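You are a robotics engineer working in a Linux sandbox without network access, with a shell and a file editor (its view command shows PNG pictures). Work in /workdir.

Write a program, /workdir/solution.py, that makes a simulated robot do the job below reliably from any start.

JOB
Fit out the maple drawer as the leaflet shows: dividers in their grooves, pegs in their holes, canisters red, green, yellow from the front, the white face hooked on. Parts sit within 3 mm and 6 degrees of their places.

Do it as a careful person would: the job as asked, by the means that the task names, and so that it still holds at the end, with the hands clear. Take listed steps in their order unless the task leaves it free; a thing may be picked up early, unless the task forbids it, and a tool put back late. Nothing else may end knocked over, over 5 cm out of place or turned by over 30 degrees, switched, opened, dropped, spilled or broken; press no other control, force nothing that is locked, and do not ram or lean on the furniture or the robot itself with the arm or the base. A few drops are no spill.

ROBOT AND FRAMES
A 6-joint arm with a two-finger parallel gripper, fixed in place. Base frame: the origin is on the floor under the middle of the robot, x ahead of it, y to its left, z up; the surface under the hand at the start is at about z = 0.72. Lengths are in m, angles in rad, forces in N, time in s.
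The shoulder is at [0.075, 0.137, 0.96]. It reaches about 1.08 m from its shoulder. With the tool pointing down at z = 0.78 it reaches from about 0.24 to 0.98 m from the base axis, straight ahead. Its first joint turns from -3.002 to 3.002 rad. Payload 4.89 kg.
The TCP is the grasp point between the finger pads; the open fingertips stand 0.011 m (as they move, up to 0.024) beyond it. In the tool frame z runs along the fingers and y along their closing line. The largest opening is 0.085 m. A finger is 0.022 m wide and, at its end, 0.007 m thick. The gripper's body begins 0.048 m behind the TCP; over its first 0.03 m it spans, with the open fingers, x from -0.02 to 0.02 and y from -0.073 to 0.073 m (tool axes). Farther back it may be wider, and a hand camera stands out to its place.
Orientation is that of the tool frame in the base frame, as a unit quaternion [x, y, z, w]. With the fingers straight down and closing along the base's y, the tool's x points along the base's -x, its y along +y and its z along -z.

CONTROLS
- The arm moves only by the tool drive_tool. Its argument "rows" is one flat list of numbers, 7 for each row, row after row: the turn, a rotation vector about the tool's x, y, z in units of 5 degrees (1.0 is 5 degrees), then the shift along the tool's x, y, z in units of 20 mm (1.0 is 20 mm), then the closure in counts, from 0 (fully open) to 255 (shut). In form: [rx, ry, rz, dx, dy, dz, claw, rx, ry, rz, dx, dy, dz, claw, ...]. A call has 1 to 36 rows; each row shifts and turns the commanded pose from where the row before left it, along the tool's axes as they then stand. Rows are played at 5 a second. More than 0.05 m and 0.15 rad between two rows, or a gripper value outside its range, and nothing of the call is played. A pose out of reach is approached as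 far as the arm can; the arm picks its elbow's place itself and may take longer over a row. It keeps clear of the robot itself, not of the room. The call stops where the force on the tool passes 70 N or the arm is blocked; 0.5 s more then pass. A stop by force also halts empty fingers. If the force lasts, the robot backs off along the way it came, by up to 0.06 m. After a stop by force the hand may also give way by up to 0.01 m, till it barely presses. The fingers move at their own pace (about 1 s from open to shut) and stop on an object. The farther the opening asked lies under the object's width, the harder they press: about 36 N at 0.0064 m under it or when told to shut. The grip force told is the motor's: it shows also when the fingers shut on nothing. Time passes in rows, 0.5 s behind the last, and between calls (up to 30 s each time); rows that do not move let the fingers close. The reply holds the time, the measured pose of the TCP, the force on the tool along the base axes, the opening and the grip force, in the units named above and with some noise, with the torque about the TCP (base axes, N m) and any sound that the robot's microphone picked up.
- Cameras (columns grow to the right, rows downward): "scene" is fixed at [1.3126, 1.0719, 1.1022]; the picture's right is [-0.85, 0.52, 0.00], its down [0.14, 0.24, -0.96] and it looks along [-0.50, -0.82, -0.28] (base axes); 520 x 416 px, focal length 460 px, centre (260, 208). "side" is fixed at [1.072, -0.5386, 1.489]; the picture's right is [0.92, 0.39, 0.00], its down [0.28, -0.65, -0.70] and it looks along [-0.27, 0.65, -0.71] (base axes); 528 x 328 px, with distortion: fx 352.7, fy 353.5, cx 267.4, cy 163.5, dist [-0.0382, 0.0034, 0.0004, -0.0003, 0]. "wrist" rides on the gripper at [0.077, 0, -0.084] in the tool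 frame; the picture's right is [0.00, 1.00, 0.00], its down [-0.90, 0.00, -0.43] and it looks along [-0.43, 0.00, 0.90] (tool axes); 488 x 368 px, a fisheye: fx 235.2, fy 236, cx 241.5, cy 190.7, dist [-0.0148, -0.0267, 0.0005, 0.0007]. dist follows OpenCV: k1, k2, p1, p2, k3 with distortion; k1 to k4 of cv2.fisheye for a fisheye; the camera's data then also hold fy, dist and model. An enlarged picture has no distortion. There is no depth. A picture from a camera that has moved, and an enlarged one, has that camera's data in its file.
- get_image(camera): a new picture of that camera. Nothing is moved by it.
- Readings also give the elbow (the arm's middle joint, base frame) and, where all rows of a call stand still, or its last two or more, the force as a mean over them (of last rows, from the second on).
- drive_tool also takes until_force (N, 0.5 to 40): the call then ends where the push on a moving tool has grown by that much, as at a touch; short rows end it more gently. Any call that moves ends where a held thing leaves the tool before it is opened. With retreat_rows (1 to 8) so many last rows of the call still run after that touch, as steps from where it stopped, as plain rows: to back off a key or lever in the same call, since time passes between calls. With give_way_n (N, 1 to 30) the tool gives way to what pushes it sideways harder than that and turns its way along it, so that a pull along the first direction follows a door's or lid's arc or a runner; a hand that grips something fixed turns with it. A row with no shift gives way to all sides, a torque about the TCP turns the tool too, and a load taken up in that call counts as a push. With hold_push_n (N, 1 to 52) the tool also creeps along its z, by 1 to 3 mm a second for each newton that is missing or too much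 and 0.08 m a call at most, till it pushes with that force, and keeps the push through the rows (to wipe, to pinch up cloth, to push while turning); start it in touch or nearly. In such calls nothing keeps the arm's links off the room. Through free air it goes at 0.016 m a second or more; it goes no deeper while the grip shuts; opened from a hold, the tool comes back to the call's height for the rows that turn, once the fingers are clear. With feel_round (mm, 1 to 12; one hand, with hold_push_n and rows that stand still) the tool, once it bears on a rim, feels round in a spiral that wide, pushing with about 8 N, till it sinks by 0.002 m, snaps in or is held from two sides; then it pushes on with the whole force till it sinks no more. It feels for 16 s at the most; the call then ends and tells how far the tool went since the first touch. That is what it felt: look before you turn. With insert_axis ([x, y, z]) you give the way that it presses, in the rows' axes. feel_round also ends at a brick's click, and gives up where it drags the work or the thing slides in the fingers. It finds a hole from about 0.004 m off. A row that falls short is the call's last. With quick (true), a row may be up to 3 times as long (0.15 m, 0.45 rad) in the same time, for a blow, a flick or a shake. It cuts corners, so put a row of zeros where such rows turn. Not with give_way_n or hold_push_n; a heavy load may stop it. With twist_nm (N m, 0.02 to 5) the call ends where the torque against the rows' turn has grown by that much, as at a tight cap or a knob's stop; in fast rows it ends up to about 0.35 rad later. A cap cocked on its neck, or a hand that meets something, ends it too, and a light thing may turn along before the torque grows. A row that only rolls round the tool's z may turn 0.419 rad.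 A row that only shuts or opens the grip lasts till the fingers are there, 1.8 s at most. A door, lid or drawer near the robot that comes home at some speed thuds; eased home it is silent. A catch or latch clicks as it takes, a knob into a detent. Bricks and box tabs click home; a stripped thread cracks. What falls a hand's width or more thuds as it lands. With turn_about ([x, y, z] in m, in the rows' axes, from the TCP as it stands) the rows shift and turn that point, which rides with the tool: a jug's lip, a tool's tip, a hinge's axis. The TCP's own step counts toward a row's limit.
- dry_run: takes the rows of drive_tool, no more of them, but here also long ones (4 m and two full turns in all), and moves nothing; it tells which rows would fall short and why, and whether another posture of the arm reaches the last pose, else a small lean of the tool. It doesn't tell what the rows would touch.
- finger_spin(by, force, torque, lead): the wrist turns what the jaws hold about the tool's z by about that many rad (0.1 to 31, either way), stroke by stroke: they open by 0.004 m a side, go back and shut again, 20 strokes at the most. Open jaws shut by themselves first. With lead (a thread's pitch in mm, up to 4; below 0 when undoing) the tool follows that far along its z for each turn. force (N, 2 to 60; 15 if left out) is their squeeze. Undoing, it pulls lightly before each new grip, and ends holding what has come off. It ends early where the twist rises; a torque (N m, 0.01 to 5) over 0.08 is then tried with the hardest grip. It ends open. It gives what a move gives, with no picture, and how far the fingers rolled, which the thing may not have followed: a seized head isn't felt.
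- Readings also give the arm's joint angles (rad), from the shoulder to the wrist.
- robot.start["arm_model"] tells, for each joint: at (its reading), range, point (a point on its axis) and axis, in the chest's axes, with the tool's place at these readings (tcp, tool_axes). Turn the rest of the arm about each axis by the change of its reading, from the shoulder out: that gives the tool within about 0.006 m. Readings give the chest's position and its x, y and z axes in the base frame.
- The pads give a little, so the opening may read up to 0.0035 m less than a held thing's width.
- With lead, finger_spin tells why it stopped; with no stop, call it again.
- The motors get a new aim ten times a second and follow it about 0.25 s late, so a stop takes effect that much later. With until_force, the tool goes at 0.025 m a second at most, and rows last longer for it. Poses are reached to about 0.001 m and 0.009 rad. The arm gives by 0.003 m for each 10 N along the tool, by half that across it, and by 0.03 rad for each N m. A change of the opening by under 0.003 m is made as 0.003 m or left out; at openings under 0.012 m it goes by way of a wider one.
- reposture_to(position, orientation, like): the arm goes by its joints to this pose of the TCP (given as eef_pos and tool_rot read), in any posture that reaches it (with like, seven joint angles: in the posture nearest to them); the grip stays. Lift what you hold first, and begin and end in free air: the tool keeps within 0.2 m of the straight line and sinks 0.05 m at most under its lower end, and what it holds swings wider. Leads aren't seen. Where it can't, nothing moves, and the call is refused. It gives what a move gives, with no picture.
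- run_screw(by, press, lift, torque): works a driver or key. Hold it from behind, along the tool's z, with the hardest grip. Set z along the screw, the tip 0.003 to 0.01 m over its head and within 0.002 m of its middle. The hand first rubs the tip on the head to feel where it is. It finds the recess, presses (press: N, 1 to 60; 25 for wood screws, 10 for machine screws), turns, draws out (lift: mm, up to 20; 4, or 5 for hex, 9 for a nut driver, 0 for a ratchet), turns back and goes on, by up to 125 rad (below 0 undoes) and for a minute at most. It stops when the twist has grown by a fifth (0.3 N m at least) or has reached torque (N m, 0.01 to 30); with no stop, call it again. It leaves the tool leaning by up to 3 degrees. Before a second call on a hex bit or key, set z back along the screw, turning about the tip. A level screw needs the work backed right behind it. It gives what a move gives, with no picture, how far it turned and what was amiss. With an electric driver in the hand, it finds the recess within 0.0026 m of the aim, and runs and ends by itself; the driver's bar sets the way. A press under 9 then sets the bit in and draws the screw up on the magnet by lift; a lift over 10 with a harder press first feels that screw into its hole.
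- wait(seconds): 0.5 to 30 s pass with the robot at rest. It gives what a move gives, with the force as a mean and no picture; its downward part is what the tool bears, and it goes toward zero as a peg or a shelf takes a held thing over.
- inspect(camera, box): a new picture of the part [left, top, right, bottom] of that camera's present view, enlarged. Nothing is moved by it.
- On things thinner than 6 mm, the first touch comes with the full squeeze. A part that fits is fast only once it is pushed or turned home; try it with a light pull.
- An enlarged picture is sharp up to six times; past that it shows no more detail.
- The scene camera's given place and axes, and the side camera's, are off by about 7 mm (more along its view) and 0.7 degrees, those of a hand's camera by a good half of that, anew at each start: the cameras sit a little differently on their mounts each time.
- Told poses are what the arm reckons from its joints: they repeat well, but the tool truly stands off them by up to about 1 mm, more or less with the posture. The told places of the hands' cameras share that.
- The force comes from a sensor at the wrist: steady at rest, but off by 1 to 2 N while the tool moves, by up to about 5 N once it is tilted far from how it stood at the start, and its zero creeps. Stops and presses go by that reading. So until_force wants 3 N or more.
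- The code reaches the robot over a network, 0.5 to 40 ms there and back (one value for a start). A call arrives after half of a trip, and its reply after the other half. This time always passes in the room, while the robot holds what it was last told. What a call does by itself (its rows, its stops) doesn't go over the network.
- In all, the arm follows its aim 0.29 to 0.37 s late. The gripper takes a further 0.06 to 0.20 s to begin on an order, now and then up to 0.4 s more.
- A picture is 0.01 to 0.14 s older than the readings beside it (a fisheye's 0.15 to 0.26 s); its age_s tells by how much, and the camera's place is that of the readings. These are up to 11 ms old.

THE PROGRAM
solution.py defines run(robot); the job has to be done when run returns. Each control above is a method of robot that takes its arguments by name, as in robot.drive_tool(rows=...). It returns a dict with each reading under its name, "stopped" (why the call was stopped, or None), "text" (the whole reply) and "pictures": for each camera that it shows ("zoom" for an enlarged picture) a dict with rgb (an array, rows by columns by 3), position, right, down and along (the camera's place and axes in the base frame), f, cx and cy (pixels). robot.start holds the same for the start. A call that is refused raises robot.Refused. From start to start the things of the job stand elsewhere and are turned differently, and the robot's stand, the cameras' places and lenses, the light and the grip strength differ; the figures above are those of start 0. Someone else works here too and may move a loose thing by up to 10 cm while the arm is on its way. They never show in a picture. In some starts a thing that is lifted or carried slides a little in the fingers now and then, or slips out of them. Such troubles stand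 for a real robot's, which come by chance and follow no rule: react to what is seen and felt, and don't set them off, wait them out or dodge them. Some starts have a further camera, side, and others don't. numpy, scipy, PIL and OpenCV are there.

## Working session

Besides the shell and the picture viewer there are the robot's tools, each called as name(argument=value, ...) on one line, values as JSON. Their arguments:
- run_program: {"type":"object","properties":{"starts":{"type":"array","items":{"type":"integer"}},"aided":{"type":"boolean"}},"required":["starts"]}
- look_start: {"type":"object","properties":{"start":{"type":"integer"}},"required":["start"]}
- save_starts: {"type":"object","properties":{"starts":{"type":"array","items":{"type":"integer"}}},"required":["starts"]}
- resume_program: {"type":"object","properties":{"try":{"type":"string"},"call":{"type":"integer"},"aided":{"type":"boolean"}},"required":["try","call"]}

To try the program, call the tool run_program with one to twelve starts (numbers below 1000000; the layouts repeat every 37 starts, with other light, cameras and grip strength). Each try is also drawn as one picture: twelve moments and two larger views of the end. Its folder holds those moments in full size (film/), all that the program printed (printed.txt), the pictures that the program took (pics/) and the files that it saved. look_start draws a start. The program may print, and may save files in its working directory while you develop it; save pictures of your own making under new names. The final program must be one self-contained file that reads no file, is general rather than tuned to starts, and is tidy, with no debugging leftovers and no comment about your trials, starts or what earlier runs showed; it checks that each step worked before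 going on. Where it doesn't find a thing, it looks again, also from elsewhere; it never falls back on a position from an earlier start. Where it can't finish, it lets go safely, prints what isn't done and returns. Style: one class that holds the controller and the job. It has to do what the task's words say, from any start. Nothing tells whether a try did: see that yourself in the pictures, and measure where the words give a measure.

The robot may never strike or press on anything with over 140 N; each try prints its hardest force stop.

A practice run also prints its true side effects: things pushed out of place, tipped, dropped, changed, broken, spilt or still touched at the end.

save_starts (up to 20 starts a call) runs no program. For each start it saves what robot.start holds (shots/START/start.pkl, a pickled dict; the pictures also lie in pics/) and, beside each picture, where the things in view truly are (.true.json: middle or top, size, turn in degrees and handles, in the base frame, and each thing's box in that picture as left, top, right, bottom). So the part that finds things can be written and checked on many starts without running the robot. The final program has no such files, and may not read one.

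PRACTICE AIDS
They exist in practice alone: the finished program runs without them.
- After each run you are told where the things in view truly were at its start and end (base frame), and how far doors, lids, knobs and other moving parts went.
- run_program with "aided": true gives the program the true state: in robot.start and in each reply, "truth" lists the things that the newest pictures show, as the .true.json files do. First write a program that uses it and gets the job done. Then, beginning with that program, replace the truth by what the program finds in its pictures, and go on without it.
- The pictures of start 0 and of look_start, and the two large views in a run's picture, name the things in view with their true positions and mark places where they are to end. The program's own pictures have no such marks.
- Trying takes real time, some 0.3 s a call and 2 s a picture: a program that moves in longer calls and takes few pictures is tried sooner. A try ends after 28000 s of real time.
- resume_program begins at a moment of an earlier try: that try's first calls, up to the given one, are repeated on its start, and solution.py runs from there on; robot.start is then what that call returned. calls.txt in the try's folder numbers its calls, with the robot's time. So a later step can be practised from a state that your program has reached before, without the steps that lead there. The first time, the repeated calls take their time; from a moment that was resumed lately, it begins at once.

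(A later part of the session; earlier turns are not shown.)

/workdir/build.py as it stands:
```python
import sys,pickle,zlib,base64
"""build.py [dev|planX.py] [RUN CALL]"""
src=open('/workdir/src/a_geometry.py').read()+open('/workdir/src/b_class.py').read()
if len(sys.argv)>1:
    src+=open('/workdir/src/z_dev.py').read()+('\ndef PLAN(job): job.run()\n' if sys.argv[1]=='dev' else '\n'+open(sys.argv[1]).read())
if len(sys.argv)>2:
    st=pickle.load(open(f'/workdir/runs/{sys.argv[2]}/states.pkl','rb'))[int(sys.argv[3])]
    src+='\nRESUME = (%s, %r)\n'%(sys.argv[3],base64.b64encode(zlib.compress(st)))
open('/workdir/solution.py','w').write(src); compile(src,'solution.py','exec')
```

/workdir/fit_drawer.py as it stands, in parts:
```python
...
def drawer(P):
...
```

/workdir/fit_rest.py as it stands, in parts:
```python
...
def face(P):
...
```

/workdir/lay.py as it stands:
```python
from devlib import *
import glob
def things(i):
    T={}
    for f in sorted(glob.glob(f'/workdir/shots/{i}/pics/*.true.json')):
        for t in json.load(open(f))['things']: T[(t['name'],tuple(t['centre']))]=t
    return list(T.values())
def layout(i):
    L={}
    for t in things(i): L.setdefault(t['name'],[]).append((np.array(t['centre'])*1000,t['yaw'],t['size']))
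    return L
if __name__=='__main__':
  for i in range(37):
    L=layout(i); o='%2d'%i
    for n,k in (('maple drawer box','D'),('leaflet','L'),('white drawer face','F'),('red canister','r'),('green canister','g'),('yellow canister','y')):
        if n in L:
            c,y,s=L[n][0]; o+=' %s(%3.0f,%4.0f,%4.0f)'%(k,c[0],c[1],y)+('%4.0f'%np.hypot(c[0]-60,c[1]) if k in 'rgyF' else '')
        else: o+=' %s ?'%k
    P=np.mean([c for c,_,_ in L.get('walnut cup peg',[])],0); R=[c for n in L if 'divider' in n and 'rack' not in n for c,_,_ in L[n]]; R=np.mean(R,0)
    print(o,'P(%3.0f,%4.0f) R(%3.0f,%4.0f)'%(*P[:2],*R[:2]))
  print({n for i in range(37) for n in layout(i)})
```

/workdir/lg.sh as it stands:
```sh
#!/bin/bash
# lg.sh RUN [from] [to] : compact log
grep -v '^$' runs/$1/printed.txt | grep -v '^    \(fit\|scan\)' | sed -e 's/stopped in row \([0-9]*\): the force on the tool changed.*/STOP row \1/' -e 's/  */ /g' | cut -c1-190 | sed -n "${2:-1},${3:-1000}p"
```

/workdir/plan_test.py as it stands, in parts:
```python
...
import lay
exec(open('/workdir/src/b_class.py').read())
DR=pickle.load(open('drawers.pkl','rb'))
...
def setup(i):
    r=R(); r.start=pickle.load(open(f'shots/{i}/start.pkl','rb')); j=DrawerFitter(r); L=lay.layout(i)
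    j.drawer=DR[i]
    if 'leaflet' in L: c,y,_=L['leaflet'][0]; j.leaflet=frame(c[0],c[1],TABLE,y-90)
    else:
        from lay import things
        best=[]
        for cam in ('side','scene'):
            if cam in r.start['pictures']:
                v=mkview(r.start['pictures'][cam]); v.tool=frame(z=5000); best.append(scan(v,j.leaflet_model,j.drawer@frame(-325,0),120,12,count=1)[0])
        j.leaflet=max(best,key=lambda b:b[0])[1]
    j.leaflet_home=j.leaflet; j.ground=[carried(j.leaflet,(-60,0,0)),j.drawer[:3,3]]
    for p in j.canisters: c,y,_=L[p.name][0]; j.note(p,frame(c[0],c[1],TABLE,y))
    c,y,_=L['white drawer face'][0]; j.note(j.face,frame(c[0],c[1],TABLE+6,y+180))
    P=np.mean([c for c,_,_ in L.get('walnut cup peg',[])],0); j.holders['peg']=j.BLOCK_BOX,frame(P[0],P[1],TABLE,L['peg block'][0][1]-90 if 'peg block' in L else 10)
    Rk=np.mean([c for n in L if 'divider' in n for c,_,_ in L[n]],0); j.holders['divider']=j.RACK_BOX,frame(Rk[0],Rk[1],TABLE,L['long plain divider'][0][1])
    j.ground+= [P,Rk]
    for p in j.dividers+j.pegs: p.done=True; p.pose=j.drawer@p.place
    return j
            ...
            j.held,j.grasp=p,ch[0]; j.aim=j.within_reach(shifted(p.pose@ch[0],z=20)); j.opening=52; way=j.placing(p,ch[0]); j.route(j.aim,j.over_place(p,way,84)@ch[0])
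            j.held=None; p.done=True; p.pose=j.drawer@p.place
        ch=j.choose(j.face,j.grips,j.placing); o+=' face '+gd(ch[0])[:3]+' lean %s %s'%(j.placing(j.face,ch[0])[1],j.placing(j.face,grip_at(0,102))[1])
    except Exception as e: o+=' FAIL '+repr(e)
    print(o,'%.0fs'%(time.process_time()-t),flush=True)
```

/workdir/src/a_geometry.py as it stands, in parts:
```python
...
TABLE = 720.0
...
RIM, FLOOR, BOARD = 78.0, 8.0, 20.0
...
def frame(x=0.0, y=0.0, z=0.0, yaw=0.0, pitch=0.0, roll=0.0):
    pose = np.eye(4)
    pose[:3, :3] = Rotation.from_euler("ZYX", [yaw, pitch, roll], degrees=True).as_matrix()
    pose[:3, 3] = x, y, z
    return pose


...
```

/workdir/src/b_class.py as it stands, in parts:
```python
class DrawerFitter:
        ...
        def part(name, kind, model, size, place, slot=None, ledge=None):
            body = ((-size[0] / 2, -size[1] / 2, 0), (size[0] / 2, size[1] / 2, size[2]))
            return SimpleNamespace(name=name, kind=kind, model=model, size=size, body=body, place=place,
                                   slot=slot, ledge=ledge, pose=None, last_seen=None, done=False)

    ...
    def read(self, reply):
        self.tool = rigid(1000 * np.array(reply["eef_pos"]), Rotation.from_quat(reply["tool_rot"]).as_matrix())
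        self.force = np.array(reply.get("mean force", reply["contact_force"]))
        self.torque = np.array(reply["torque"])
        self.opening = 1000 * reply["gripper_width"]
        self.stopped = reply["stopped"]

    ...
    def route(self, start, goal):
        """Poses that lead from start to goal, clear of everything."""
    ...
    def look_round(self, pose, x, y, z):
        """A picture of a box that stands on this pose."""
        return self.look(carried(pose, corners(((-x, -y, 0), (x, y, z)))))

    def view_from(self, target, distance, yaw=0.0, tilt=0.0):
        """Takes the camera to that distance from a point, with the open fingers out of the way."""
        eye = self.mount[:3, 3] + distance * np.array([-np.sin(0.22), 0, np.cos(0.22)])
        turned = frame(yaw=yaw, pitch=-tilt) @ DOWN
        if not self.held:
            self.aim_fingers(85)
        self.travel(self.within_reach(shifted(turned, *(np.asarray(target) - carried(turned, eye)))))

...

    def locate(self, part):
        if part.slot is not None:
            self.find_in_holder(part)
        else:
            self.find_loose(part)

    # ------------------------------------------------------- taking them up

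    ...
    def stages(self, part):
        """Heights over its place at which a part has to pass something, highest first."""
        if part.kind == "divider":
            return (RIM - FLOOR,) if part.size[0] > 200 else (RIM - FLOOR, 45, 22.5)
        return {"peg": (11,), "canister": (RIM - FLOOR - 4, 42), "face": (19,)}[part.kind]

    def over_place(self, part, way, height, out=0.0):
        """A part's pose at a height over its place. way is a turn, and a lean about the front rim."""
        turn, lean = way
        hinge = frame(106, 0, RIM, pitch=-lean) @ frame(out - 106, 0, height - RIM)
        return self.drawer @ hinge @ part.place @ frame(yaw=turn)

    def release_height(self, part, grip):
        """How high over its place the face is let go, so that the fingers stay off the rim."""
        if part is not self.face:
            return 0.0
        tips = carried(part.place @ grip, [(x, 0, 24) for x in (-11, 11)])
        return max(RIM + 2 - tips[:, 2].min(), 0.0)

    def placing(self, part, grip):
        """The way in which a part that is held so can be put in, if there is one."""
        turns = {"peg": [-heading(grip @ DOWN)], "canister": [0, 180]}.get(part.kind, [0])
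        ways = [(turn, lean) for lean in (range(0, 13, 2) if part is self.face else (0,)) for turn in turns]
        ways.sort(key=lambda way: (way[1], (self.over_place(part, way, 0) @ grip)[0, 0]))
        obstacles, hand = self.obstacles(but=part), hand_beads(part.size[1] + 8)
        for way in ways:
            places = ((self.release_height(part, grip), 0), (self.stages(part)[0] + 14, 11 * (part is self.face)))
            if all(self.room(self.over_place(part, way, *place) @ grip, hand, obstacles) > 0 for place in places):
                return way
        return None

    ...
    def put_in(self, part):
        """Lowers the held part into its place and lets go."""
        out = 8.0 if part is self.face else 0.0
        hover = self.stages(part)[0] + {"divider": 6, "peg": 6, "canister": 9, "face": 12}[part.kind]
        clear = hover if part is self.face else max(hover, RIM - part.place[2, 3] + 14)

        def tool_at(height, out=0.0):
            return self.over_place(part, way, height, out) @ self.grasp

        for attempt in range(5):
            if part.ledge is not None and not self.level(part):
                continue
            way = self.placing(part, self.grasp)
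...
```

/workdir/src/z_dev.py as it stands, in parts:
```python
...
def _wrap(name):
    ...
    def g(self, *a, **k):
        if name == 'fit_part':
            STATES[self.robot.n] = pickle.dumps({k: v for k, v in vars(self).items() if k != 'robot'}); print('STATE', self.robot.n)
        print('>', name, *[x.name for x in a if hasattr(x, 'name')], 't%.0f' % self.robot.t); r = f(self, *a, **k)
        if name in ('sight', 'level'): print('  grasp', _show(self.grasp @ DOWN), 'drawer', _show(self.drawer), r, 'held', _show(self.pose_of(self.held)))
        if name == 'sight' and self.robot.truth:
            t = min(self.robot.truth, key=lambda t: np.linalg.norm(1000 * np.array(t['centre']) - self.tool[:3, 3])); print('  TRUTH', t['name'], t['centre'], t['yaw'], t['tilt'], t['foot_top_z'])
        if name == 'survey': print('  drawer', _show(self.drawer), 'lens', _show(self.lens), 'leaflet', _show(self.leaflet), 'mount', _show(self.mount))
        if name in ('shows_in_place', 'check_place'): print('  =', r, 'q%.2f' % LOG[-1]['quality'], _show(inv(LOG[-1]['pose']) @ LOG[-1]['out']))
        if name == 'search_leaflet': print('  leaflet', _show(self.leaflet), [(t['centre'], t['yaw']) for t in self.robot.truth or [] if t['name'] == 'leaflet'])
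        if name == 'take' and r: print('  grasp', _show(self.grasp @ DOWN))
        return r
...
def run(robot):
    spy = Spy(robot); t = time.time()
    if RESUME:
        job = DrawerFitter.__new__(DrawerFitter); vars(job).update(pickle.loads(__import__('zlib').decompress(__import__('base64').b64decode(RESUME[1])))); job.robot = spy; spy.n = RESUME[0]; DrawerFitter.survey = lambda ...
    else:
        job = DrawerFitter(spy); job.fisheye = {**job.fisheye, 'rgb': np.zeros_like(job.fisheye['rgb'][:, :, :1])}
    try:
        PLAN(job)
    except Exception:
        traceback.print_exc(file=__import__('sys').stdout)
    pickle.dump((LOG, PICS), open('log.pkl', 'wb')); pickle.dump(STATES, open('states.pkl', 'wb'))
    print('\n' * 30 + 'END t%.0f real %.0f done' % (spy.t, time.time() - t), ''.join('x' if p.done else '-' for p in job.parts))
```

```bash
cd /workdir && sed -i 's/j.note(p,frame(c\[0\],c\[1\],TABLE,y))/j.note(p,frame(c[0],c[1],TABLE,y-90))/' plan_test.py; ./lg.sh 018_start0 | awk '/fit_part white face/,0' | head -120
```

```text
> fit_part white face t461
> take white face t461
 #322 t463.9 9r [731.7 495.7 861.5] F [-0.04, 0.46, 0.33] T [0.0, 0.01, 0.0] w40.0 
> check_place white face t464
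 = 3.152267379756444 q0.96 (0.03 0.00 0.07|-0.01 -0.00 0.00)
 #324 t465.4 2r [733.7 498.1 847.1] F [-0.2, -0.2, 0.1] T [0.01, -0.02, 0.01] w40.0 
 #325 t467.4 7r until_force=5 [734. 498. 815.8] F [-0.2, -0.4, 0.3] T [0.04, 0.0, -0.01] w40.0 
 #326 t468.8 1r [734. 498. 816.] F [-0.03, -0.3, 0.41] T [0.03, -0.01, -0.03] w18.0 
 #327 t470.4 4r [733.5 497.9 851. ] F [-0.4, -0.38, -3.75] T [0.04, -0.03, -0.01] w18.0 
 grasp (0.16 0.37 89.38|0.00 0.00 0.00)
> put_in white face t470
> level white face t470
 #328 t474.4 16r [851.6 229.6 912.5] F [0.12, 0.13, -4.04] T [-0.11, 0.0, 0.01] w18.0 
 #330 t475.3 1r [852. 229.8 905.6] F [-0.1, 0.2, -3.9] T [-0.06, -0.05, 0.0] w18.0 
 #331 t478.7 14r hold_push_n=13 [852.1 229.7 888.2] F [-1.7, -0.18, 5.94] T [0.02, 0.02, 0.01] w18.0 
 #332 t479.9 3r [851.4 229.9 901. ] F [-0.5, 0.22, -4.01] T [-0.09, -0.05, 0.0] w18.0 
 grasp (0.16 0.37 90.80|0.00 0.24 0.00) drawer (817.54 229.72 719.89|0.13 -0.01 0.01) True held (851.03 229.93 810.20|-90.16 -0.08 -0.00)
white face: there is no clear way for the arm
> put_in white face t480
> level white face t480
 #333 t482.2 3r [851.3 229. 913.3] F [-0.5, 0.22, -4.1] T [-0.03, -0.07, -0.02] w18.0 
 #335 t483.1 1r [852. 230. 906.2] F [0.0, 0.0, -3.9] T [-0.04, -0.02, 0.01] w18.0 
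 #336 t486.5 14r hold_push_n=13 [852.2 229.6 888.3] F [-1.89, -0.39, 5.83] T [-0.02, 0.12, -0.02] w18.0 
 #337 t487.8 3r [852. 229.9 901.4] F [-0.33, 0.21, -3.92] T [-0.07, -0.05, -0.01] w18.0 
 grasp (0.16 0.37 90.90|0.00 0.08 0.00) drawer (817.47 229.96 719.89|0.14 -0.01 0.01) True held (851.63 230.19 810.50|-90.16 0.08 -0.00)
white face: there is no clear way for the arm
> put_in white face t488
> level white face t488
 #338 t490.0 3r [852. 230. 913.1] F [-0.3, -0.22, -3.93] T [0.03, -0.05, -0.01] w18.0 
 #340 t490.9 1r [851.8 229. 906.1] F [-0.6, 0.4, -3.8] T [-0.06, -0.09, 0.0] w18.0 
 #341 t494.3 14r hold_push_n=13 [851.3 229.6 888.3] F [-2.22, -0.37, 5.96] T [-0.02, 0.1, -0.02] w18.0 
 #342 t495.5 3r [851.3 229.5 900.8] F [-0.32, 0.2, -4.15] T [-0.07, -0.02, -0.01] w18.0 
 grasp (0.16 0.37 90.90|0.00 0.08 0.00) drawer (817.25 229.85 719.89|0.15 -0.01 0.01) True held (850.93 229.78 809.90|-89.68 0.08 0.00)
white face: there is no clear way for the arm
> put_in white face t496
> level white face t496
 #343 t497.8 3r [851.4 229.5 913. ] F [-0.52, 0.01, -4.01] T [0.01, -0.05, -0.01] w18.0 
 #345 t498.7 1r [851.8 229.4 906.5] F [-0.3, 0.0, -3.9] T [-0.01, -0.05, 0.0] w18.0 
 #346 t502.1 14r hold_push_n=13 [851.9 229.5 888.2] F [-2.46, -0.09, 6.06] T [-0.05, 0.1, 0.03] w18.0 
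 #347 t503.4 3r [851.8 229.6 900.9] F [-0.35, 0.06, -4.07] T [-0.06, 0.02, 0.0] w18.0 
 grasp (0.16 0.37 90.80|0.00 0.08 0.00) drawer (817.27 229.79 719.89|0.15 -0.01 0.01) True held (851.43 229.88 810.10|-89.68 0.08 0.00)
white face: there is no clear way for the arm
> set_down white face t503
 #348 t508.4 13r [565.9 310.8 829.5] F [0.03, 0.03, -4.12] T [0.03, -0.01, 0.0] w18.0 
 #349 t510.7 8r until_force=4 [565.7 310.2 810.4] F [-0.3, 0.0, -2.5] T [-0.03, -0.03, -0.04] w18.0 STOP row 8
> let_go white face t511
 #350 t512.6 1r [565.8 310.3 810.6] F [-0.42, -0.17, 0.01] T [0.02, -0.01, 0.02] w84.9 
 #351 t514.0 4r [565.8 310.2 861.6] F [-0.38, 0.03, -0.25] T [-0.03, 0.01, 0.0] w84.9 
> move_leaflet t514
> search_leaflet t514
 #352 t517.9 16r [ 683.5 -97.1 1241.5] F [-0.86, -0.42, 0.94] T [-0.03, 0.03, -0.01] w84.9 
 leaflet (504.45 -91.72 720.76|-3.34 0.00 0.00) []
 #354 t522.4 16r [ 423.4 -86.2 1029.1] F [-1.15, 0.56, -0.13] T [-0.02, -0.09, 0.0] w49.9 
 #355 t523.3 1r [ 432. -87.4 1012.5] F [-1.0, 0.4, -0.1] T [-0.03, -0.15, 0.0] w49.9 
 #356 t525.7 9r until_force=4 [453.7 -88.1 976.5] F [-0.9, 0.6, 0.4] T [-0.03, -0.11, -0.04] w49.9 
 #357 t527.3 1r [453.4 -88.4 976.4] F [-1.02, 0.85, 0.01] T [0.02, -0.12, -0.03] w2.8 
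 #358 t533.0 25r [451.2 189.8 976.4] F [-0.7, 0.7, -2.5] T [0.05, -0.1, -0.01] w2.8 
 #359 t534.4 1r [452.1 189.5 976.6] F [-0.86, 0.26, -0.31] T [0.01, -0.11, 0.01] w50.5 
 #360 t535.6 3r [ 421.4 191.6 1027.9] F [-0.9, 0.5, -0.4] T [-0.02, -0.14, -0.02] w50.5 
> search_leaflet t536
 #361 t539.5 16r [ 672.7 165.3 1239.5] F [-1.17, -0.43, 0.81] T [0.07, 0.0, -0.06] w85.3 
 leaflet (501.57 181.84 720.46|-3.17 0.00 0.00) []
 #363 t541.4 4r [ 566.3 135.9 1340.1] F [-0.4, -0.6, -0.4] T [0.05, -0.03, -0.04] w85.3 
Not done: white face
END t541 real 1061 done xxxxxxxxxxxxxx-
```

```bash
cd /workdir && ./lg.sh 018_start11 | awk '/fit_part peg 5/,0' | head -60; for r in 0 11 34; do echo == $r; ./lg.sh 018_start$r | grep -A1 -e '^> shows_in' | grep '=' | cut -c1-70 | awk '{printf "%s %s; ", $2,$3}'; echo; ./lg.sh 018_start$r | grep -c wiggle;  ./lg.sh 018_start$r | grep '^[a-z].*: '; done
```

```text
> fit_part peg 5 t268
> take peg 5 t268
 #203 t271.6 13r [ 717.6 -203. 833.5] F [-0.5, 0.2, 0.2] T [-0.03, -0.01, -0.01] w31.6 
> check_place peg 5 t272
 = 0.7762684095606737 q0.99 (-0.77 0.08 0.06|3.70 0.03 0.08)
 #205 t272.6 2r [ 717.1 -202.3 818.5] F [0.4, 0.3, 0.1] T [-0.02, 0.04, -0.01] w31.6 
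 #206 t274.6 7r until_force=5 [ 717.1 -202.3 787.7] F [0.0, 0.3, 0.1] T [-0.03, 0.0, 0.02] w31.6 
 #207 t275.8 1r [ 717.1 -202.3 787.7] F [-0.07, 0.08, 0.21] T [0.02, -0.05, 0.01] w15.6 
 #208 t277.2 4r [ 716.9 -202.2 822.8] F [-0.3, 0.5, 0.01] T [-0.03, -0.07, -0.02] w15.6 
 grasp (0.14 1.03 63.15|-0.00 0.00 0.00)
> put_in peg 5 t277
 #209 t280.0 13r [803.4 144.2 875.4] F [0.0, 0.2, 0.2] T [0.01, -0.02, 0.01] w0.0 stopped in row 11: the held thing left the tool; the commanded pose is
peg 5: the peg 5 slipped out of the fingers
> locate peg 5 t280
 #210 t282.6 10r [ 820. 407.4 1017.9] F [-1.13, 0.55, 0.65] T [-0.01, -0.07, -0.02] w84.8 
 #213 t286.3 9r [815.2 459. 969.1] F [0.11, -0.26, 0.16] T [0.06, -0.04, -0.01] w85.2 
> take peg 5 t286
peg 5: there is no room to grip the peg 5
> take peg 5 t286
peg 5: there is no room to grip the peg 5
> take peg 5 t286
peg 5: there is no room to grip the peg 5
 #216 t288.8 3r [ 780.4 437.6 1068.9] F [0.3, 0.3, -0.3] T [-0.01, 0.05, -0.02] w84.8 
Not done: peg 5, peg 6, red canister, green canister, yellow canister, white face
END t289 real 586 done xxxxxxxxx------
== 0
True q0.76; True q0.72; True q0.44; True q0.52; False q0.39; True q0.46; True q0.66; True q0.41; True q0.54; True q0.71; True q0.64; True q0.69; True q0.71; True q0.69; True q0.83; 
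1
white face: there is no clear way for the arm
white face: there is no clear way for the arm
white face: there is no clear way for the arm
white face: there is no clear way for the arm
== 11
True q0.78; True q0.61; True q0.48; True q0.47; False q0.25; True q0.45; True q0.53; True q0.48; True q0.48; True q0.71; 
0
peg 5: the peg 5 slipped out of the fingers
peg 5: there is no room to grip the peg 5
peg 5: there is no room to grip the peg 5
peg 5: there is no room to grip the peg 5
== 34
True q0.85; True q0.80; True q0.66; True q0.63; True q0.48; True q0.72; True q0.50; True q0.69; True q0.76; True q0.63; True q0.83; True q0.73; True q0.69; False q0.89; True q0.75; True q1.00; 
0
```

```bash
cd /workdir && ls runs/018_start11/pics | tail -8; tail -12 runs/018_start11/calls.txt | cut -c1-250; for r in 0 11 34; do echo == $r; ./lg.sh 018_start$r | grep -e '^> \(take\|level\|sight\)' -e ' grasp' | awk '/^>/{n=$2" "$3" "$4; next} {printf "%s z=%s y=%s|", n, $4, $3} ' | sed 's/|take/\ntake/g' | sed -e 's/|[-0-9.]* y/ y/g' | cut -c1-220; echo; done
```

```text
245_zoom.json
245_zoom.png
246_zoom.json
246_zoom.png
248_zoom.json
248_zoom.png
249_zoom.json
249_zoom.png
205 272.6 s drive_tool
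206 274.6 s drive_tool
207 275.8 s drive_tool
208 277.2 s drive_tool
209 280.0 s drive_tool
210 282.6 s drive_tool
211 282.6 s inspect
212 283.8 s inspect
213 286.3 s drive_tool
214 286.3 s inspect
215 287.6 s inspect
216 288.8 s drive_tool
== 0
take long notched z=40.60 y=0.00|level long notched z=41.23 y=0.00|sight long notched z=41.24 y=0.42
take first plain z=40.34 y=0.42|level first plain z=45.00 y=0.42|level first plain z=38.73 y=0.42|sight first plain z=38.73 y=0.41
take second plain z=40.83 y=0.42|level second plain z=46.93 y=0.42|sight second plain z=46.93 y=0.46
take back short z=40.44 y=0.42|level back short z=41.34 y=0.42|sight back short z=41.34 y=0.30|level back short z=41.33 y=0.30|sight back short z=41.34 y=0.32
take front short z=41.89 y=0.41|level front short z=41.33 y=0.41|sight front short z=41.34 y=0.32
take peg 1 z=63.16 y=0.37|sight peg 1 z=64.15 y=0.34|sight peg 1 z=64.18 y=0.33
take peg 2 z=63.13 y=0.37|sight peg 2 z=64.51 y=0.32|sight peg 2 z=64.33 y=0.30
take peg 3 z=62.50 y=0.37|sight peg 3 z=63.87 y=0.33|sight peg 3 z=63.37 y=0.32
take peg 4 z=62.90 y=0.37|sight peg 4 z=64.14 y=0.28|sight peg 4 z=63.88 y=0.32
take peg 5 z=63.26 y=0.37|sight peg 5 z=63.26 y=0.37|sight peg 5 z=64.03 y=0.21
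take peg 6 z=63.23 y=0.37|sight peg 6 z=66.64 y=0.26|sight peg 6 z=66.67 y=0.30
take red canister z=71.95 y=0.37|sight red canister z=72.06 y=0.22
take green canister z=68.50 y=0.37|sight green canister z=73.27 y=0.16
take yellow canister z=66.01 y=0.37
take yellow canister z=68.61 y=0.37|sight yellow canister z=68.66 y=0.54
take white face z=89.38 y=0.37|level white face z=90.80 y=0.37|level white face z=90.90 y=0.37|level white face z=90.90 y=0.37|level white face z=90.80 y=0.37|

== 11
take long notched z=40.88 y=0.00|level long notched z=41.22 y=0.00|sight long notched z=41.22 y=1.13
take first plain z=40.84 y=1.13|level first plain z=40.91 y=1.13|sight first plain z=40.91 y=1.09|level first plain z=39.42 y=1.09|sight first plain z=39.42 y=0.87
take second plain z=40.87 y=1.09|level second plain z=40.82 y=1.09|sight second plain z=40.82 y=1.16
take back short z=41.09 y=1.11|level back short z=40.77 y=1.11|sight back short z=40.77 y=0.97
take front short z=40.78 y=1.09|level front short z=40.27 y=1.09|sight front short z=40.27 y=0.91
take peg 1 z=63.08 y=1.03|sight peg 1 z=63.79 y=1.15|sight peg 1 z=63.75 y=1.16
take peg 2 z=62.29 y=1.03|sight peg 2 z=62.68 y=1.02|sight peg 2 z=63.11 y=1.07
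take peg 3 z=62.76 y=1.03|sight peg 3 z=63.32 y=1.08|sight peg 3 z=63.10 y=1.10
take peg 4 z=62.87 y=1.03|sight peg 4 z=63.95 y=1.11|sight peg 4 z=63.61 y=1.05
take peg 5 z=63.15 y=1.03|

== 34
take long notched z=41.13 y=0.00|level long notched z=41.35 y=0.00|sight long notched z=41.36 y=0.86
take first plain z=39.68 y=0.86|level first plain z=40.05 y=0.86|sight first plain z=40.05 y=0.82
take second plain z=40.59 y=0.84|level second plain z=40.95 y=0.84|sight second plain z=40.95 y=0.87
take back short z=41.50 y=0.86|level back short z=41.71 y=0.86|sight back short z=41.71 y=0.77
take front short z=40.54 y=0.84|level front short z=40.71 y=0.84|sight front short z=40.70 y=0.79
take peg 1 z=63.05 y=0.82|sight peg 1 z=63.41 y=0.79|sight peg 1 z=63.71 y=0.85
take peg 2 z=62.37 y=0.82|sight peg 2 z=62.86 y=0.69|sight peg 2 z=62.93 y=0.74
take peg 3 z=62.58 y=0.82|sight peg 3 z=63.25 y=0.85|sight peg 3 z=62.80 y=0.81
take peg 4 z=63.15 y=0.82|sight peg 4 z=63.78 y=0.85|sight peg 4 z=63.36 y=0.80
take peg 5 z=63.53 y=0.82|sight peg 5 z=63.53 y=0.82|sight peg 5 z=63.50 y=0.67
take peg 6 z=63.43 y=0.82|sight peg 6 z=63.44 y=0.66|sight peg 6 z=63.50 y=0.77
take red canister z=72.08 y=0.82|sight red canister z=72.16 y=0.57
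take green canister z=68.75 y=0.82|sight green canister z=67.31 y=0.91
take yellow canister z=73.26 y=0.82
take yellow canister z=67.77 y=0.82|sight yellow canister z=66.76 y=0.92
take white face z=90.39 y=0.82|level white face z=91.52 y=0.82|sight white face z=91.51 y=0.79|
```

View /workdir/runs/018_start11/film.png

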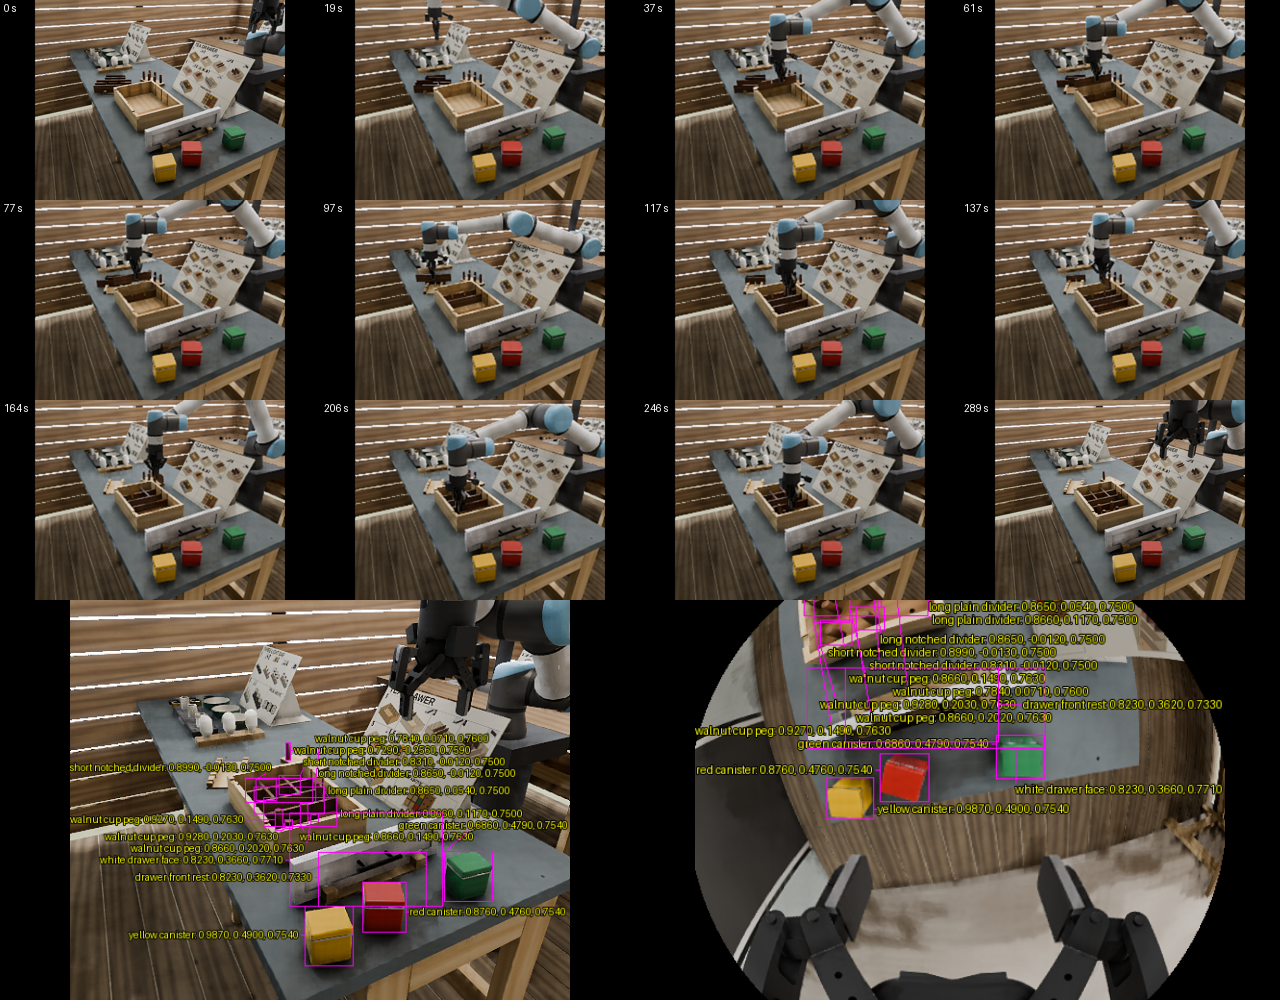

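```bash
cd /workdir && python3 - <<'EOF'
p='src/b_class.py'; s=open(p).read()
def rep(a,b,cnt=1):
    global s
    assert a in s, a
    s=s.replace(a,b,cnt)
rep('''            places = ((self.release_height(part, grip), 0), (self.stages(part)[0] + 14, 11 * (part is self.face)))
''','''            out = 11 * (part is self.face)
            places = ((self.release_height(part, grip), 0), (self.stages(part)[0] + 14, out),
                      (RIM - part.place[2, 3] + 16, out))
''')
rep("clear = hover if part is self.face else max(hover, RIM - part.place[2, 3] + 14)","clear = max(hover, RIM - part.place[2, 3] + 14 * (part.kind != \"divider\"))")
rep('''    def locate(self, part):
        if part.slot''','''    def locate(self, part):
        if part.last_seen is not None:
            for yaw, tilt in ((0, -12), (70, 10), (-70, 10)):
                self.view_from((*part.last_seen[:2, 3], TABLE + 30), 330, yaw, tilt)
                self.look_round(frame(*part.last_seen[:2, 3], TABLE), 200, 200, 60)
            raise ValueError("lost")
        if part.slot''')
open(p,'w').write(s)
p='src/z_dev.py'; s=open(p).read()
rep("if name == 'fit_part':","if name == 'fit_part' or name == 'locate' and a[0].last_seen is not None:")
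rep("        if name == 'take' and r:","        if name == 'take' and r:")
rep("    except Exception:\n        traceback.print_exc(file=__import__('sys').stdout)","    except Exception:\n        traceback.print_exc(file=__import__('sys').stdout); print('TRUTH', spy.truth)")
open(p,'w').write(s)
EOF
python3 build.py dev; sed -i 's/j.held=None; p.done=True; p.pose=j.drawer@p.place/j.held=None; p.done=True; p.pose=j.drawer@p.place/' plan_test.py
python3 - <<'EOF'
t=open('/workdir/plan_test.py').read()
t=t.replace("    except Exception as e:","        j.held,j.grasp,j.opening=j.face,ch[0],18; j.route(j.drawer@j.face.ledge@ch[0]@frame(z=-13),j.over_place(j.face,j.placing(j.face,ch[0]),89.5,8)@ch[0])\n    except Exception as e:")
open('/workdir/plan_test.py','w').write(t)
EOF
(timeout 550 python3 plan_test.py $(seq 0 18) > /tmp/a.txt & timeout 550 python3 plan_test.py $(seq 19 36) > /tmp/b.txt; wait; cat /tmp/a.txt /tmp/b.txt)
```

```text
 0 r:t20 a| g:t0 a0| LEAF(0 -280 y0) pinch t50 a24 x15 g59 ->-220,-22(1) y:t0 a0| face t0  lean 4 4 2s
 1 r:t30 a| g:t0 a0| LEAF(0 -280 y0) pinch t50 a12 x8 g86 ->-245,18(1) y:t0 a0| face t0  lean 0 0 2s
 2 r:t10 a| g:t0 a0| pinch t35 a0 x0 g13 ->-145,-14(1) y:t0 a0| face t0  lean 10 10 1s
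 3 r:t10 a| g:t0 a0| LEAF(0 -320 y0) pinch t50 a0 x0 g50 ->-169,-28(1) y:t0 a0| face t0  lean 6 6 2s
 4 r:t0 a0| g:t0 a0| pinch t35 a24 x15 g11 ->-166,-37(1) y:t0 a0| face t0  lean 0 0 1s
 5 r:t0 a0| g:t0 a0| y:t20 a| face t0  lean 0 0 1s
 6 r:t0 a0| g:t0 a0| pinch t35 a0 x15 g30 ->-173,73(3) y:t0 a0| face t0  lean 0 0 1s
 7 r:t0 a0| g:t0 a0| y:t10 a| face t0  lean 0 0 1s
 8 r:t10 a| g:t0 a0| LEAF(0 -280 y0) pinch t35 a-0 x0 g25 ->-217,2(1) y:t0 a0| face t0  lean 0 0 2s
 9 pinch t25 a0 x0 g13 ->-148,-111(3) r:t0 a0| g:t0 a0| LEAF(0 -280 y0) pinch t50 a0 x0 g28 ->-203,-30(1) y:t0 a0| face t0  lean 2 2 2s
10 r:t10 a| g:t0 a0| pinch t35 a12 x15 g15 ->-149,-6(1) y:t0 a0| face t0  lean 8 8 1s
11 r:t20 a| g:t0 a0| LEAF(0 -280 y0) pinch t50 a12 x8 g76 ->-195,0(1) y:t0 a0| face t0  lean 10 10 2s
12 r:t0 a0| g:t0 a0| y:t10 a| face t0  lean 0 0 1s
13 pinch t15 a0 x0 g36 ->-271,12(3) r:t0 a0| g:t0 a0| LEAF(0 -280 y0) pinch t43 a12 x0 g35 ->-219,22(1) y:t0 a0| face t0  lean 2 4 2s
14 r:t10 a| g:t0 a0| LEAF(-30 -240 y0) pinch t35 a-24 x0 g28 ->-185,-7(1) y:t0 a0| face t0  lean 0 0 2s
15 r:t10 a| g:t0 a0| LEAF(0 -280 y0) pinch t43 a12 x0 g67 ->-192,-33(1) y:t0 a0| face t0  lean 0 0 2s
16 r:t20 a| g:t0 a0| LEAF(-30 -280 y0) pinch t50 a24 x0 g39 ->-234,0(1) y:t0 a0| face t0  lean 0 0 2s
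17 r:t0 a0| g:t0 a0| y:t20 a| face t0  lean 0 0 1s
18 r:t0 a0| g:t0 a0| y:t10 a| face t0  lean 0 0 1s
19 r:t10 a| g:t0 a0| LEAF(0 -200 y0) pinch t43 a0 x0 g47 ->-186,-2(1) y:t0 a0| face t0  lean 8 8 1s
20 r:t10 a| g:t0 a0| pinch t43 a0 x15 g14 ->-152,-42(1) y:t0 a0| face t0  lean 2 2 1s
21 r:t0 a0| g:t0 a0| y:t30 a| face t0  lean 0 0 1s
22 r:t10 a| g:t0 a0| pinch t35 a24 x0 g14 ->-162,19(1) y:t0 a0| face t0  lean 2 2 2s
23 r:t0 a0| g:t0 a0| y:t30 a| face t0  lean 4 4 1s
24 r:t0 a0| g:t0 a0| y:t20 a| face t0  lean 0 0 1s
25 r:t0 a0| g:t0 a0| pinch t35 a12 x0 g16 ->-143,0(1) y:t0 a0| face t0  lean 0 0 1s
26 r:t0 a0| g:t0 a0| pinch t15 a-0 x0 g71 ->-53,-6(1) y:t0 a0| face t0  lean 0 0 1s
27 r:t30 a| g:t0 a0| pinch t35 a12 x15 g19 ->-180,-4(1) y:t0 a0| face t0  lean 0 0 1s
28 r:t0 a0| g:t0 a0| pinch t25 a0 x15 g24 ->-298,0(1) y:t0 a0| face t0  lean 0 0 2s
29 r:t0 a0| g:t0 a0| pinch t35 a12 x0 g23 ->-107,-42(1) y:t0 a0| face t0  lean 2 2 1s
30 r:t10 a| g:t0 a0| pinch t25 a-24 x0 g23 ->-155,6(1) y:t0 a0| face t0  lean 0 0 2s
31 r:t10 a| g:t0 a0| y:t30 a| face t0  lean 0 0 1s
32 r:t10 a| g:t0 a0| pinch t43 a0 x0 g13 ->-192,0(2) y:t0 a0| face t0  lean 0 0 1s
33 r:t0 a0| g:t0 a0| y:t30 a| face t0  lean 0 0 1s
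34 r:t20 a| g:t0 a0| LEAF(-80 -320 y0) pinch t50 a24 x8 g74 ->-188,-34(1) y:t0 a0| face t0  lean 8 10 3s
35 r:t0 a0| g:t0 a0| y:t10 a| face t0  lean 0 0 1s
36 r:t30 a| g:t0 a0| LEAF(0 -360 y0) pinch t43 a-24 x0 g58 ->-213,-14(2) y:t0 a0| face t0  lean 6 6 2s
```

run_program(starts=[1,2,3,4,5,6,7,8,9,10,12,13], aided=true)

```text
start 1: the program ran to its end; ended at 459 s after 277 calls; force stops 0; side effects: td long1 is still touched; picture: runs/019_start1/film.png
truly, at the start (base frame, m): long notched divider middle [0.855, -0.022, 0.748], turned 91.0 degrees; long plain divider middle [0.855, 0.018, 0.748], turned 91.0 degrees; long plain divider middle [0.856, -0.062, 0.748], turned 91.0 degrees; short notched divider middle [0.858, -0.142, 0.748], turned 91.0 degrees; short notched divider middle [0.857, -0.102, 0.748], turned 91.0 degrees; walnut cup peg middle [0.696, -0.185, 0.759], turned 89.0 degrees; walnut cup peg middle [0.648, -0.184, 0.759], turned 89.0 degrees; walnut cup peg middle [0.696, -0.13, 0.759], turned 89.0 degrees; walnut cup peg middle [0.648, -0.129, 0.759], turned 89.0 degrees; walnut cup peg middle [0.697, -0.075, 0.759], turned 89.0 degrees; walnut cup peg middle [0.649, -0.074, 0.759], turned 89.0 degrees; red canister middle [0.769, 0.64, 0.754], turned 71.0 degrees; green canister middle [0.639, 0.636, 0.754], turned 85.0 degrees; yellow canister middle [0.915, 0.622, 0.754], turned 3.0 degrees; white drawer face middle [0.75, 0.513, 0.771], turned 171.0 degrees; leaflet middle [0.458, 0.15, 0.853], turned 92.0 degrees
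truly, at the end (base frame, m): long notched divider middle [0.766, 0.137, 0.75], turned 90.0 degrees; long plain divider middle [0.776, 0.203, 0.946], turned 90.0 degrees; long plain divider middle [0.856, -0.062, 0.748], turned 91.0 degrees; short notched divider middle [0.858, -0.142, 0.748], turned 91.0 degrees; short notched divider middle [0.857, -0.102, 0.748], turned 91.0 degrees; walnut cup peg middle [0.696, -0.185, 0.759], turned 89.0 degrees; walnut cup peg middle [0.648, -0.184, 0.759], turned 89.0 degrees; walnut cup peg middle [0.696, -0.13, 0.759], turned 89.0 degrees; walnut cup peg middle [0.648, -0.129, 0.759], turned 89.0 degrees; walnut cup peg middle [0.697, -0.075, 0.759], turned 89.0 degrees; walnut cup peg middle [0.649, -0.074, 0.759], turned 89.0 degrees; red canister middle [0.769, 0.64, 0.754], turned 71.0 degrees; green canister middle [0.639, 0.636, 0.754], turned 85.0 degrees; yellow canister middle [0.915, 0.622, 0.754], turned 3.0 degrees; white drawer face middle [0.75, 0.513, 0.771], turned 171.0 degrees; maple drawer box middle [0.765, 0.23, 0.759], turned 90.0 degrees
F [0.13, -0.02, 0.4] T [-0.03, -0.02, -0.04] w8.0 
  #263 t437.6 4r [752.5 202.9 819.4] F [-0.05, 0.35, 2.13] T [-0.08, -0.26, -0.02] w8.0 
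  #264 t439.1 4r [752.5 202.9 839.1] F [-0.08, 0.2, -0.7] T [-0.04, -0.03, -0.03] w8.0 
> level first plain divider t439
  #265 t441.0 6r [749.8  73.6 848. ] F [-0.16, -0.18, -0.25] T [0.0, 0.04, -0.02] w8.0 
    fit maple [266] q0.67 (765.83 229.30 719.87|-0.03 -0.01 0.01) d (0.05 -0.23 0.00|-0.22 -0.00 -0.00)
  #267 t442.0 1r [750.4  73.3 841.2] F [-0.1, 0.4, 0.1] T [-0.06, -0.01, -0.01] w8.0 
  #268 t445.5 14r hold_push_n=13 [752.7  72.8 823. ] F [-2.33, -0.09, 8.71] T [0.0, 0.31, 0.0] w8.0 
  #269 t446.8 3r [752.9  72.7 837. ] F [-0.02, 0.24, -0.35] T [-0.01, 0.07, -0.04] w8.0 
  grasp (-13.00 -0.06 25.65|-0.05 -5.73 -0.00) drawer (765.83 229.30 719.87|-0.03 -0.01 0.01) True held (765.96 72.68 811.38|-0.41 -0.11 0.02)
  #270 t448.8 6r [752.7 202.7 829. ] F [0.22, 0.48, -0.27] T [0.02, 0.01, -0.03] w8.0 
> sight first plain divider t449
    fit walnut [271] q0.63 (765.57 202.39 803.44|-0.30 -0.10 -0.03) d (0.18 -0.11 -0.00|0.00 -0.00 0.00)
    fit walnut [271] q0.60 (765.57 202.45 803.44|-0.30 -0.10 -0.03) d (0.00 0.05 -0.00|-0.00 -0.00 0.00)
    fit maple [272] q0.94 (765.65 229.22 719.87|0.17 -0.01 0.01) d (-0.18 -0.08 -0.00|0.19 0.00 -0.00)
  grasp (-13.18 -0.01 25.65|-0.05 -5.73 -0.00) drawer (765.65 229.22 719.87|0.17 -0.01 0.01) None held (765.57 202.34 803.45|-0.31 -0.10 -0.03)
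  TRUTH long plain divider [0.785, 0.203, 0.827] 90.0 0 [0.804, 0.849]
  #273 t450.2 3r [752.7 202.6 828.9] F [-0.06, -0.11, 0.0] T [0.01, -0.05, -0.02] w8.0 
  #274 t452.0 5r [752.7 202.4 821.6] F [-0.03, 0.09, 1.86] T [-0.04, -0.25, -0.04] w8.0 
  #275 t454.7 16r until_force=14 [752.6 202.7 778.6] F [0.5, 0.6, 1.4] T [-0.08, 0.04, -0.03] w8.0 stopped in row 11: the force on the tool changed by as much as was ask
  #276 t457.0 8r [752.2 202.7 839.7] F [-0.04, 0.25, -0.57] T [-0.07, -0.02, -0.04] w8.0 
> set_down first plain divider t457
first plain divider: there is no bare place for the first plain divider
> set_down first plain divider t457
there is no bare place for the first plain divider
  #277 t458.8 3r [752.4 202.7 938.8] F [0.3, 0.3, -0.7] T [-0.06, 0.02, -0.02] w8.0 
Not done: first plain divider, second plain divider, back short divider, front short divider, peg 1, peg 2, peg 3, peg 4, peg 5, peg 6, red canister, green canister, yellow canister, white face






























END t459 real 994 done x--------------

start 2: the program ran to its end; ended at 574 s after 383 calls; force stops 0; side effects: none; picture: runs/019_start2/film.png
truly, at the start (base frame, m): long notched divider middle [0.906, -0.167, 0.748], turned 101.0 degrees; long plain divider middle [0.898, -0.128, 0.748], turned 101.0 degrees; long plain divider middle [0.914, -0.206, 0.748], turned 101.0 degrees; short notched divider middle [0.93, -0.284, 0.748], turned 101.0 degrees; short notched divider middle [0.922, -0.245, 0.748], turned 101.0 degrees; walnut cup peg middle [0.744, -0.342, 0.759], turned 77.0 degrees; walnut cup peg middle [0.697, -0.332, 0.759], turned 77.0 degrees; walnut cup peg middle [0.756, -0.289, 0.759], turned 77.0 degrees; walnut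 cup peg middle [0.709, -0.278, 0.759], turned 77.0 degrees; walnut cup peg middle [0.768, -0.235, 0.759], turned 77.0 degrees; walnut cup peg middle [0.721, -0.225, 0.759], turned 77.0 degrees; red canister middle [0.874, 0.489, 0.754], turned 94.0 degrees; green canister middle [0.777, 0.444, 0.754], turned 111.0 degrees; yellow canister middle [0.964, 0.437, 0.754], turned 104.0 degrees; white drawer face middle [0.831, 0.328, 0.771], turned -173.0 degrees; leaflet middle [0.566, 0.035, 0.853], turned 92.0 degrees
truly, at the end (base frame, m): long notched divider middle [0.853, -0.006, 0.75], turned 89.0 degrees; long plain divider middle [0.853, 0.099, 0.741], turned 89.0 degrees; long plain divider middle [0.725, -0.183, 0.734], turned -79.0 degrees; short notched divider middle [0.93, -0.284, 0.748], turned 101.0 degrees; short notched divider middle [0.922, -0.245, 0.748], turned 101.0 degrees; walnut cup peg middle [0.734, -0.332, 0.76], turned 43.0 degrees; walnut cup peg middle [0.685, -0.334, 0.76], turned 63.0 degrees; walnut cup peg middle [0.755, -0.289, 0.759], turned 75.0 degrees; walnut cup peg middle [0.709, -0.277, 0.759], turned 76.0 degrees; walnut cup peg middle [0.77, -0.236, 0.759], turned 76.0 degrees; walnut cup peg middle [0.731, -0.229, 0.761], turned 63.0 degrees; red canister middle [0.874, 0.489, 0.754], turned 94.0 degrees; green canister middle [0.777, 0.444, 0.754], turned 111.0 degrees; yellow canister middle [0.964, 0.437, 0.754], turned 104.0 degrees; white drawer face middle [0.831, 0.328, 0.771], turned -173.0 degrees
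45 442.56 719.37|20.28 0.00 0.00)
    fit green [381] q0.92 (777.87 444.47 719.37|21.66 -0.00 0.00) d (1.99 1.30 0.01|1.38 -0.00 0.00)
    fit green [381] q0.56 (771.54 442.69 719.38|21.08 0.00 0.00) d (7.34 1.21 0.01|-1.04 0.00 0.00)
    fit green [381] q0.57 (781.00 451.79 719.37|-67.85 -0.00 -0.00) d (-1.78 0.18 0.00|1.64 -0.00 -0.00)
    scan yellow 381 [0.78, 0.59, 0.46] (963.95 436.31 719.37|14.99 0.00 0.00)
    fit yellow [381] q1.00 (965.35 436.78 719.39|14.47 0.00 0.00) d (1.48 0.09 0.02|-0.52 0.00 0.00)
    fit yellow [381] q0.63 (956.32 434.22 719.38|14.22 0.00 -0.00) d (2.40 -0.14 0.01|1.07 0.00 -0.00)
    fit yellow [381] q0.32 (930.82 427.48 719.37|15.16 0.00 0.00) d (1.80 -0.50 0.00|2.01 0.00 0.00)
    scan white 381 [0.74, 0.65, 0.61] (830.20 323.81 725.37|7.10 0.00 0.00)
    fit white [381] q0.94 (830.46 323.54 725.39|7.04 -0.00 0.02) d (0.22 -0.30 0.02|-0.07 -0.00 0.02)
    fit white [381] q0.96 (830.44 323.57 725.41|7.04 -0.00 0.04) d (-0.01 0.03 0.02|0.00 -0.00 0.02)
    fit white [381] q0.82 (810.58 321.05 725.37|7.00 0.00 0.02) d (-0.90 -0.15 0.00|-0.11 0.00 0.02)
    fit white [381] q0.96 (830.43 323.56 725.39|7.04 0.00 0.04) d (0.01 0.07 0.02|0.04 -0.00 0.02)
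    fit white [381] q0.80 (805.31 320.40 725.39|7.01 0.00 0.02) d (1.24 -1.07 0.02|-0.10 0.00 0.02)
    fit white [381] q0.95 (830.43 323.56 725.41|7.03 0.00 0.04) d (5.32 0.07 0.02|0.03 0.00 0.02)
    scan walnut 382 [0.46, 0.42, 0.37] (872.70 221.31 719.37|-0.26 0.00 0.00)
    fit walnut [382] q0.06 (870.26 220.57 719.37|0.71 -0.00 -0.00) d (-2.44 -0.75 -0.00|0.98 -0.00 -0.00)
    fit walnut [382] q0.08 (889.42 220.67 719.40|2.69 -0.01 -0.00) d (0.83 -0.14 0.03|1.97 -0.01 -0.00)
    fit walnut [382] q0.07 (855.13 219.41 719.37|-0.13 0.00 0.00) d (-0.06 -1.90 0.00|0.13 0.00 0.00)
    fit walnut [382] q0.04 (838.26 219.77 719.35|-0.78 0.00 0.00) d (-0.21 0.33 -0.02|-0.65 0.00 -0.00)
    fit walnut [382] q0.07 (889.61 220.02 719.39|-2.52 -0.01 -0.00) d (-1.84 -1.29 0.02|-2.25 -0.01 -0.00)
    fit walnut [382] q0.06 (889.59 221.33 719.38|-1.83 -0.00 -0.00) d (-0.08 1.31 -0.01|0.70 0.00 -0.00)
second plain divider: the second plain divider was not found
  #383 t574.0 3r [ 708.6  400.8 1205.3] F [-0.6, -0.7, 0.3] T [0.09, -0.04, -0.03] w84.8 
Not done: second plain divider, back short divider, front short divider, peg 1, peg 2, peg 3, peg 4, peg 5, peg 6, red canister, green canister, yellow canister, white face






























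END t574 real 1128 done xx-------------

start 3: the program ran to its end; ended at 496 s after 331 calls; force stops 0; side effects: none; picture: runs/019_start3/film.png
truly, at the start (base frame, m): long notched divider middle [0.93, -0.176, 0.748], turned 96.0 degrees; long plain divider middle [0.926, -0.136, 0.748], turned 96.0 degrees; long plain divider middle [0.934, -0.216, 0.748], turned 96.0 degrees; short notched divider middle [0.943, -0.295, 0.748], turned 96.0 degrees; short notched divider middle [0.939, -0.255, 0.748], turned 96.0 degrees; walnut cup peg middle [0.701, -0.285, 0.759], turned 70.0 degrees; walnut cup peg middle [0.656, -0.269, 0.759], turned 70.0 degrees; walnut cup peg middle [0.72, -0.234, 0.759], turned 70.0 degrees; walnut cup peg middle [0.675, -0.217, 0.759], turned 70.0 degrees; walnut cup peg middle [0.739, -0.182, 0.759], turned 70.0 degrees; walnut cup peg middle [0.694, -0.165, 0.759], turned 70.0 degrees; red canister middle [0.867, 0.468, 0.754], turned 79.0 degrees; green canister middle [0.69, 0.49, 0.754], turned 107.0 degrees; yellow canister middle [0.997, 0.457, 0.754], turned -92.0 degrees; white drawer face middle [0.848, 0.315, 0.771], turned 173.0 degrees; leaflet middle [0.523, 0.167, 0.853], turned 87.0 degrees
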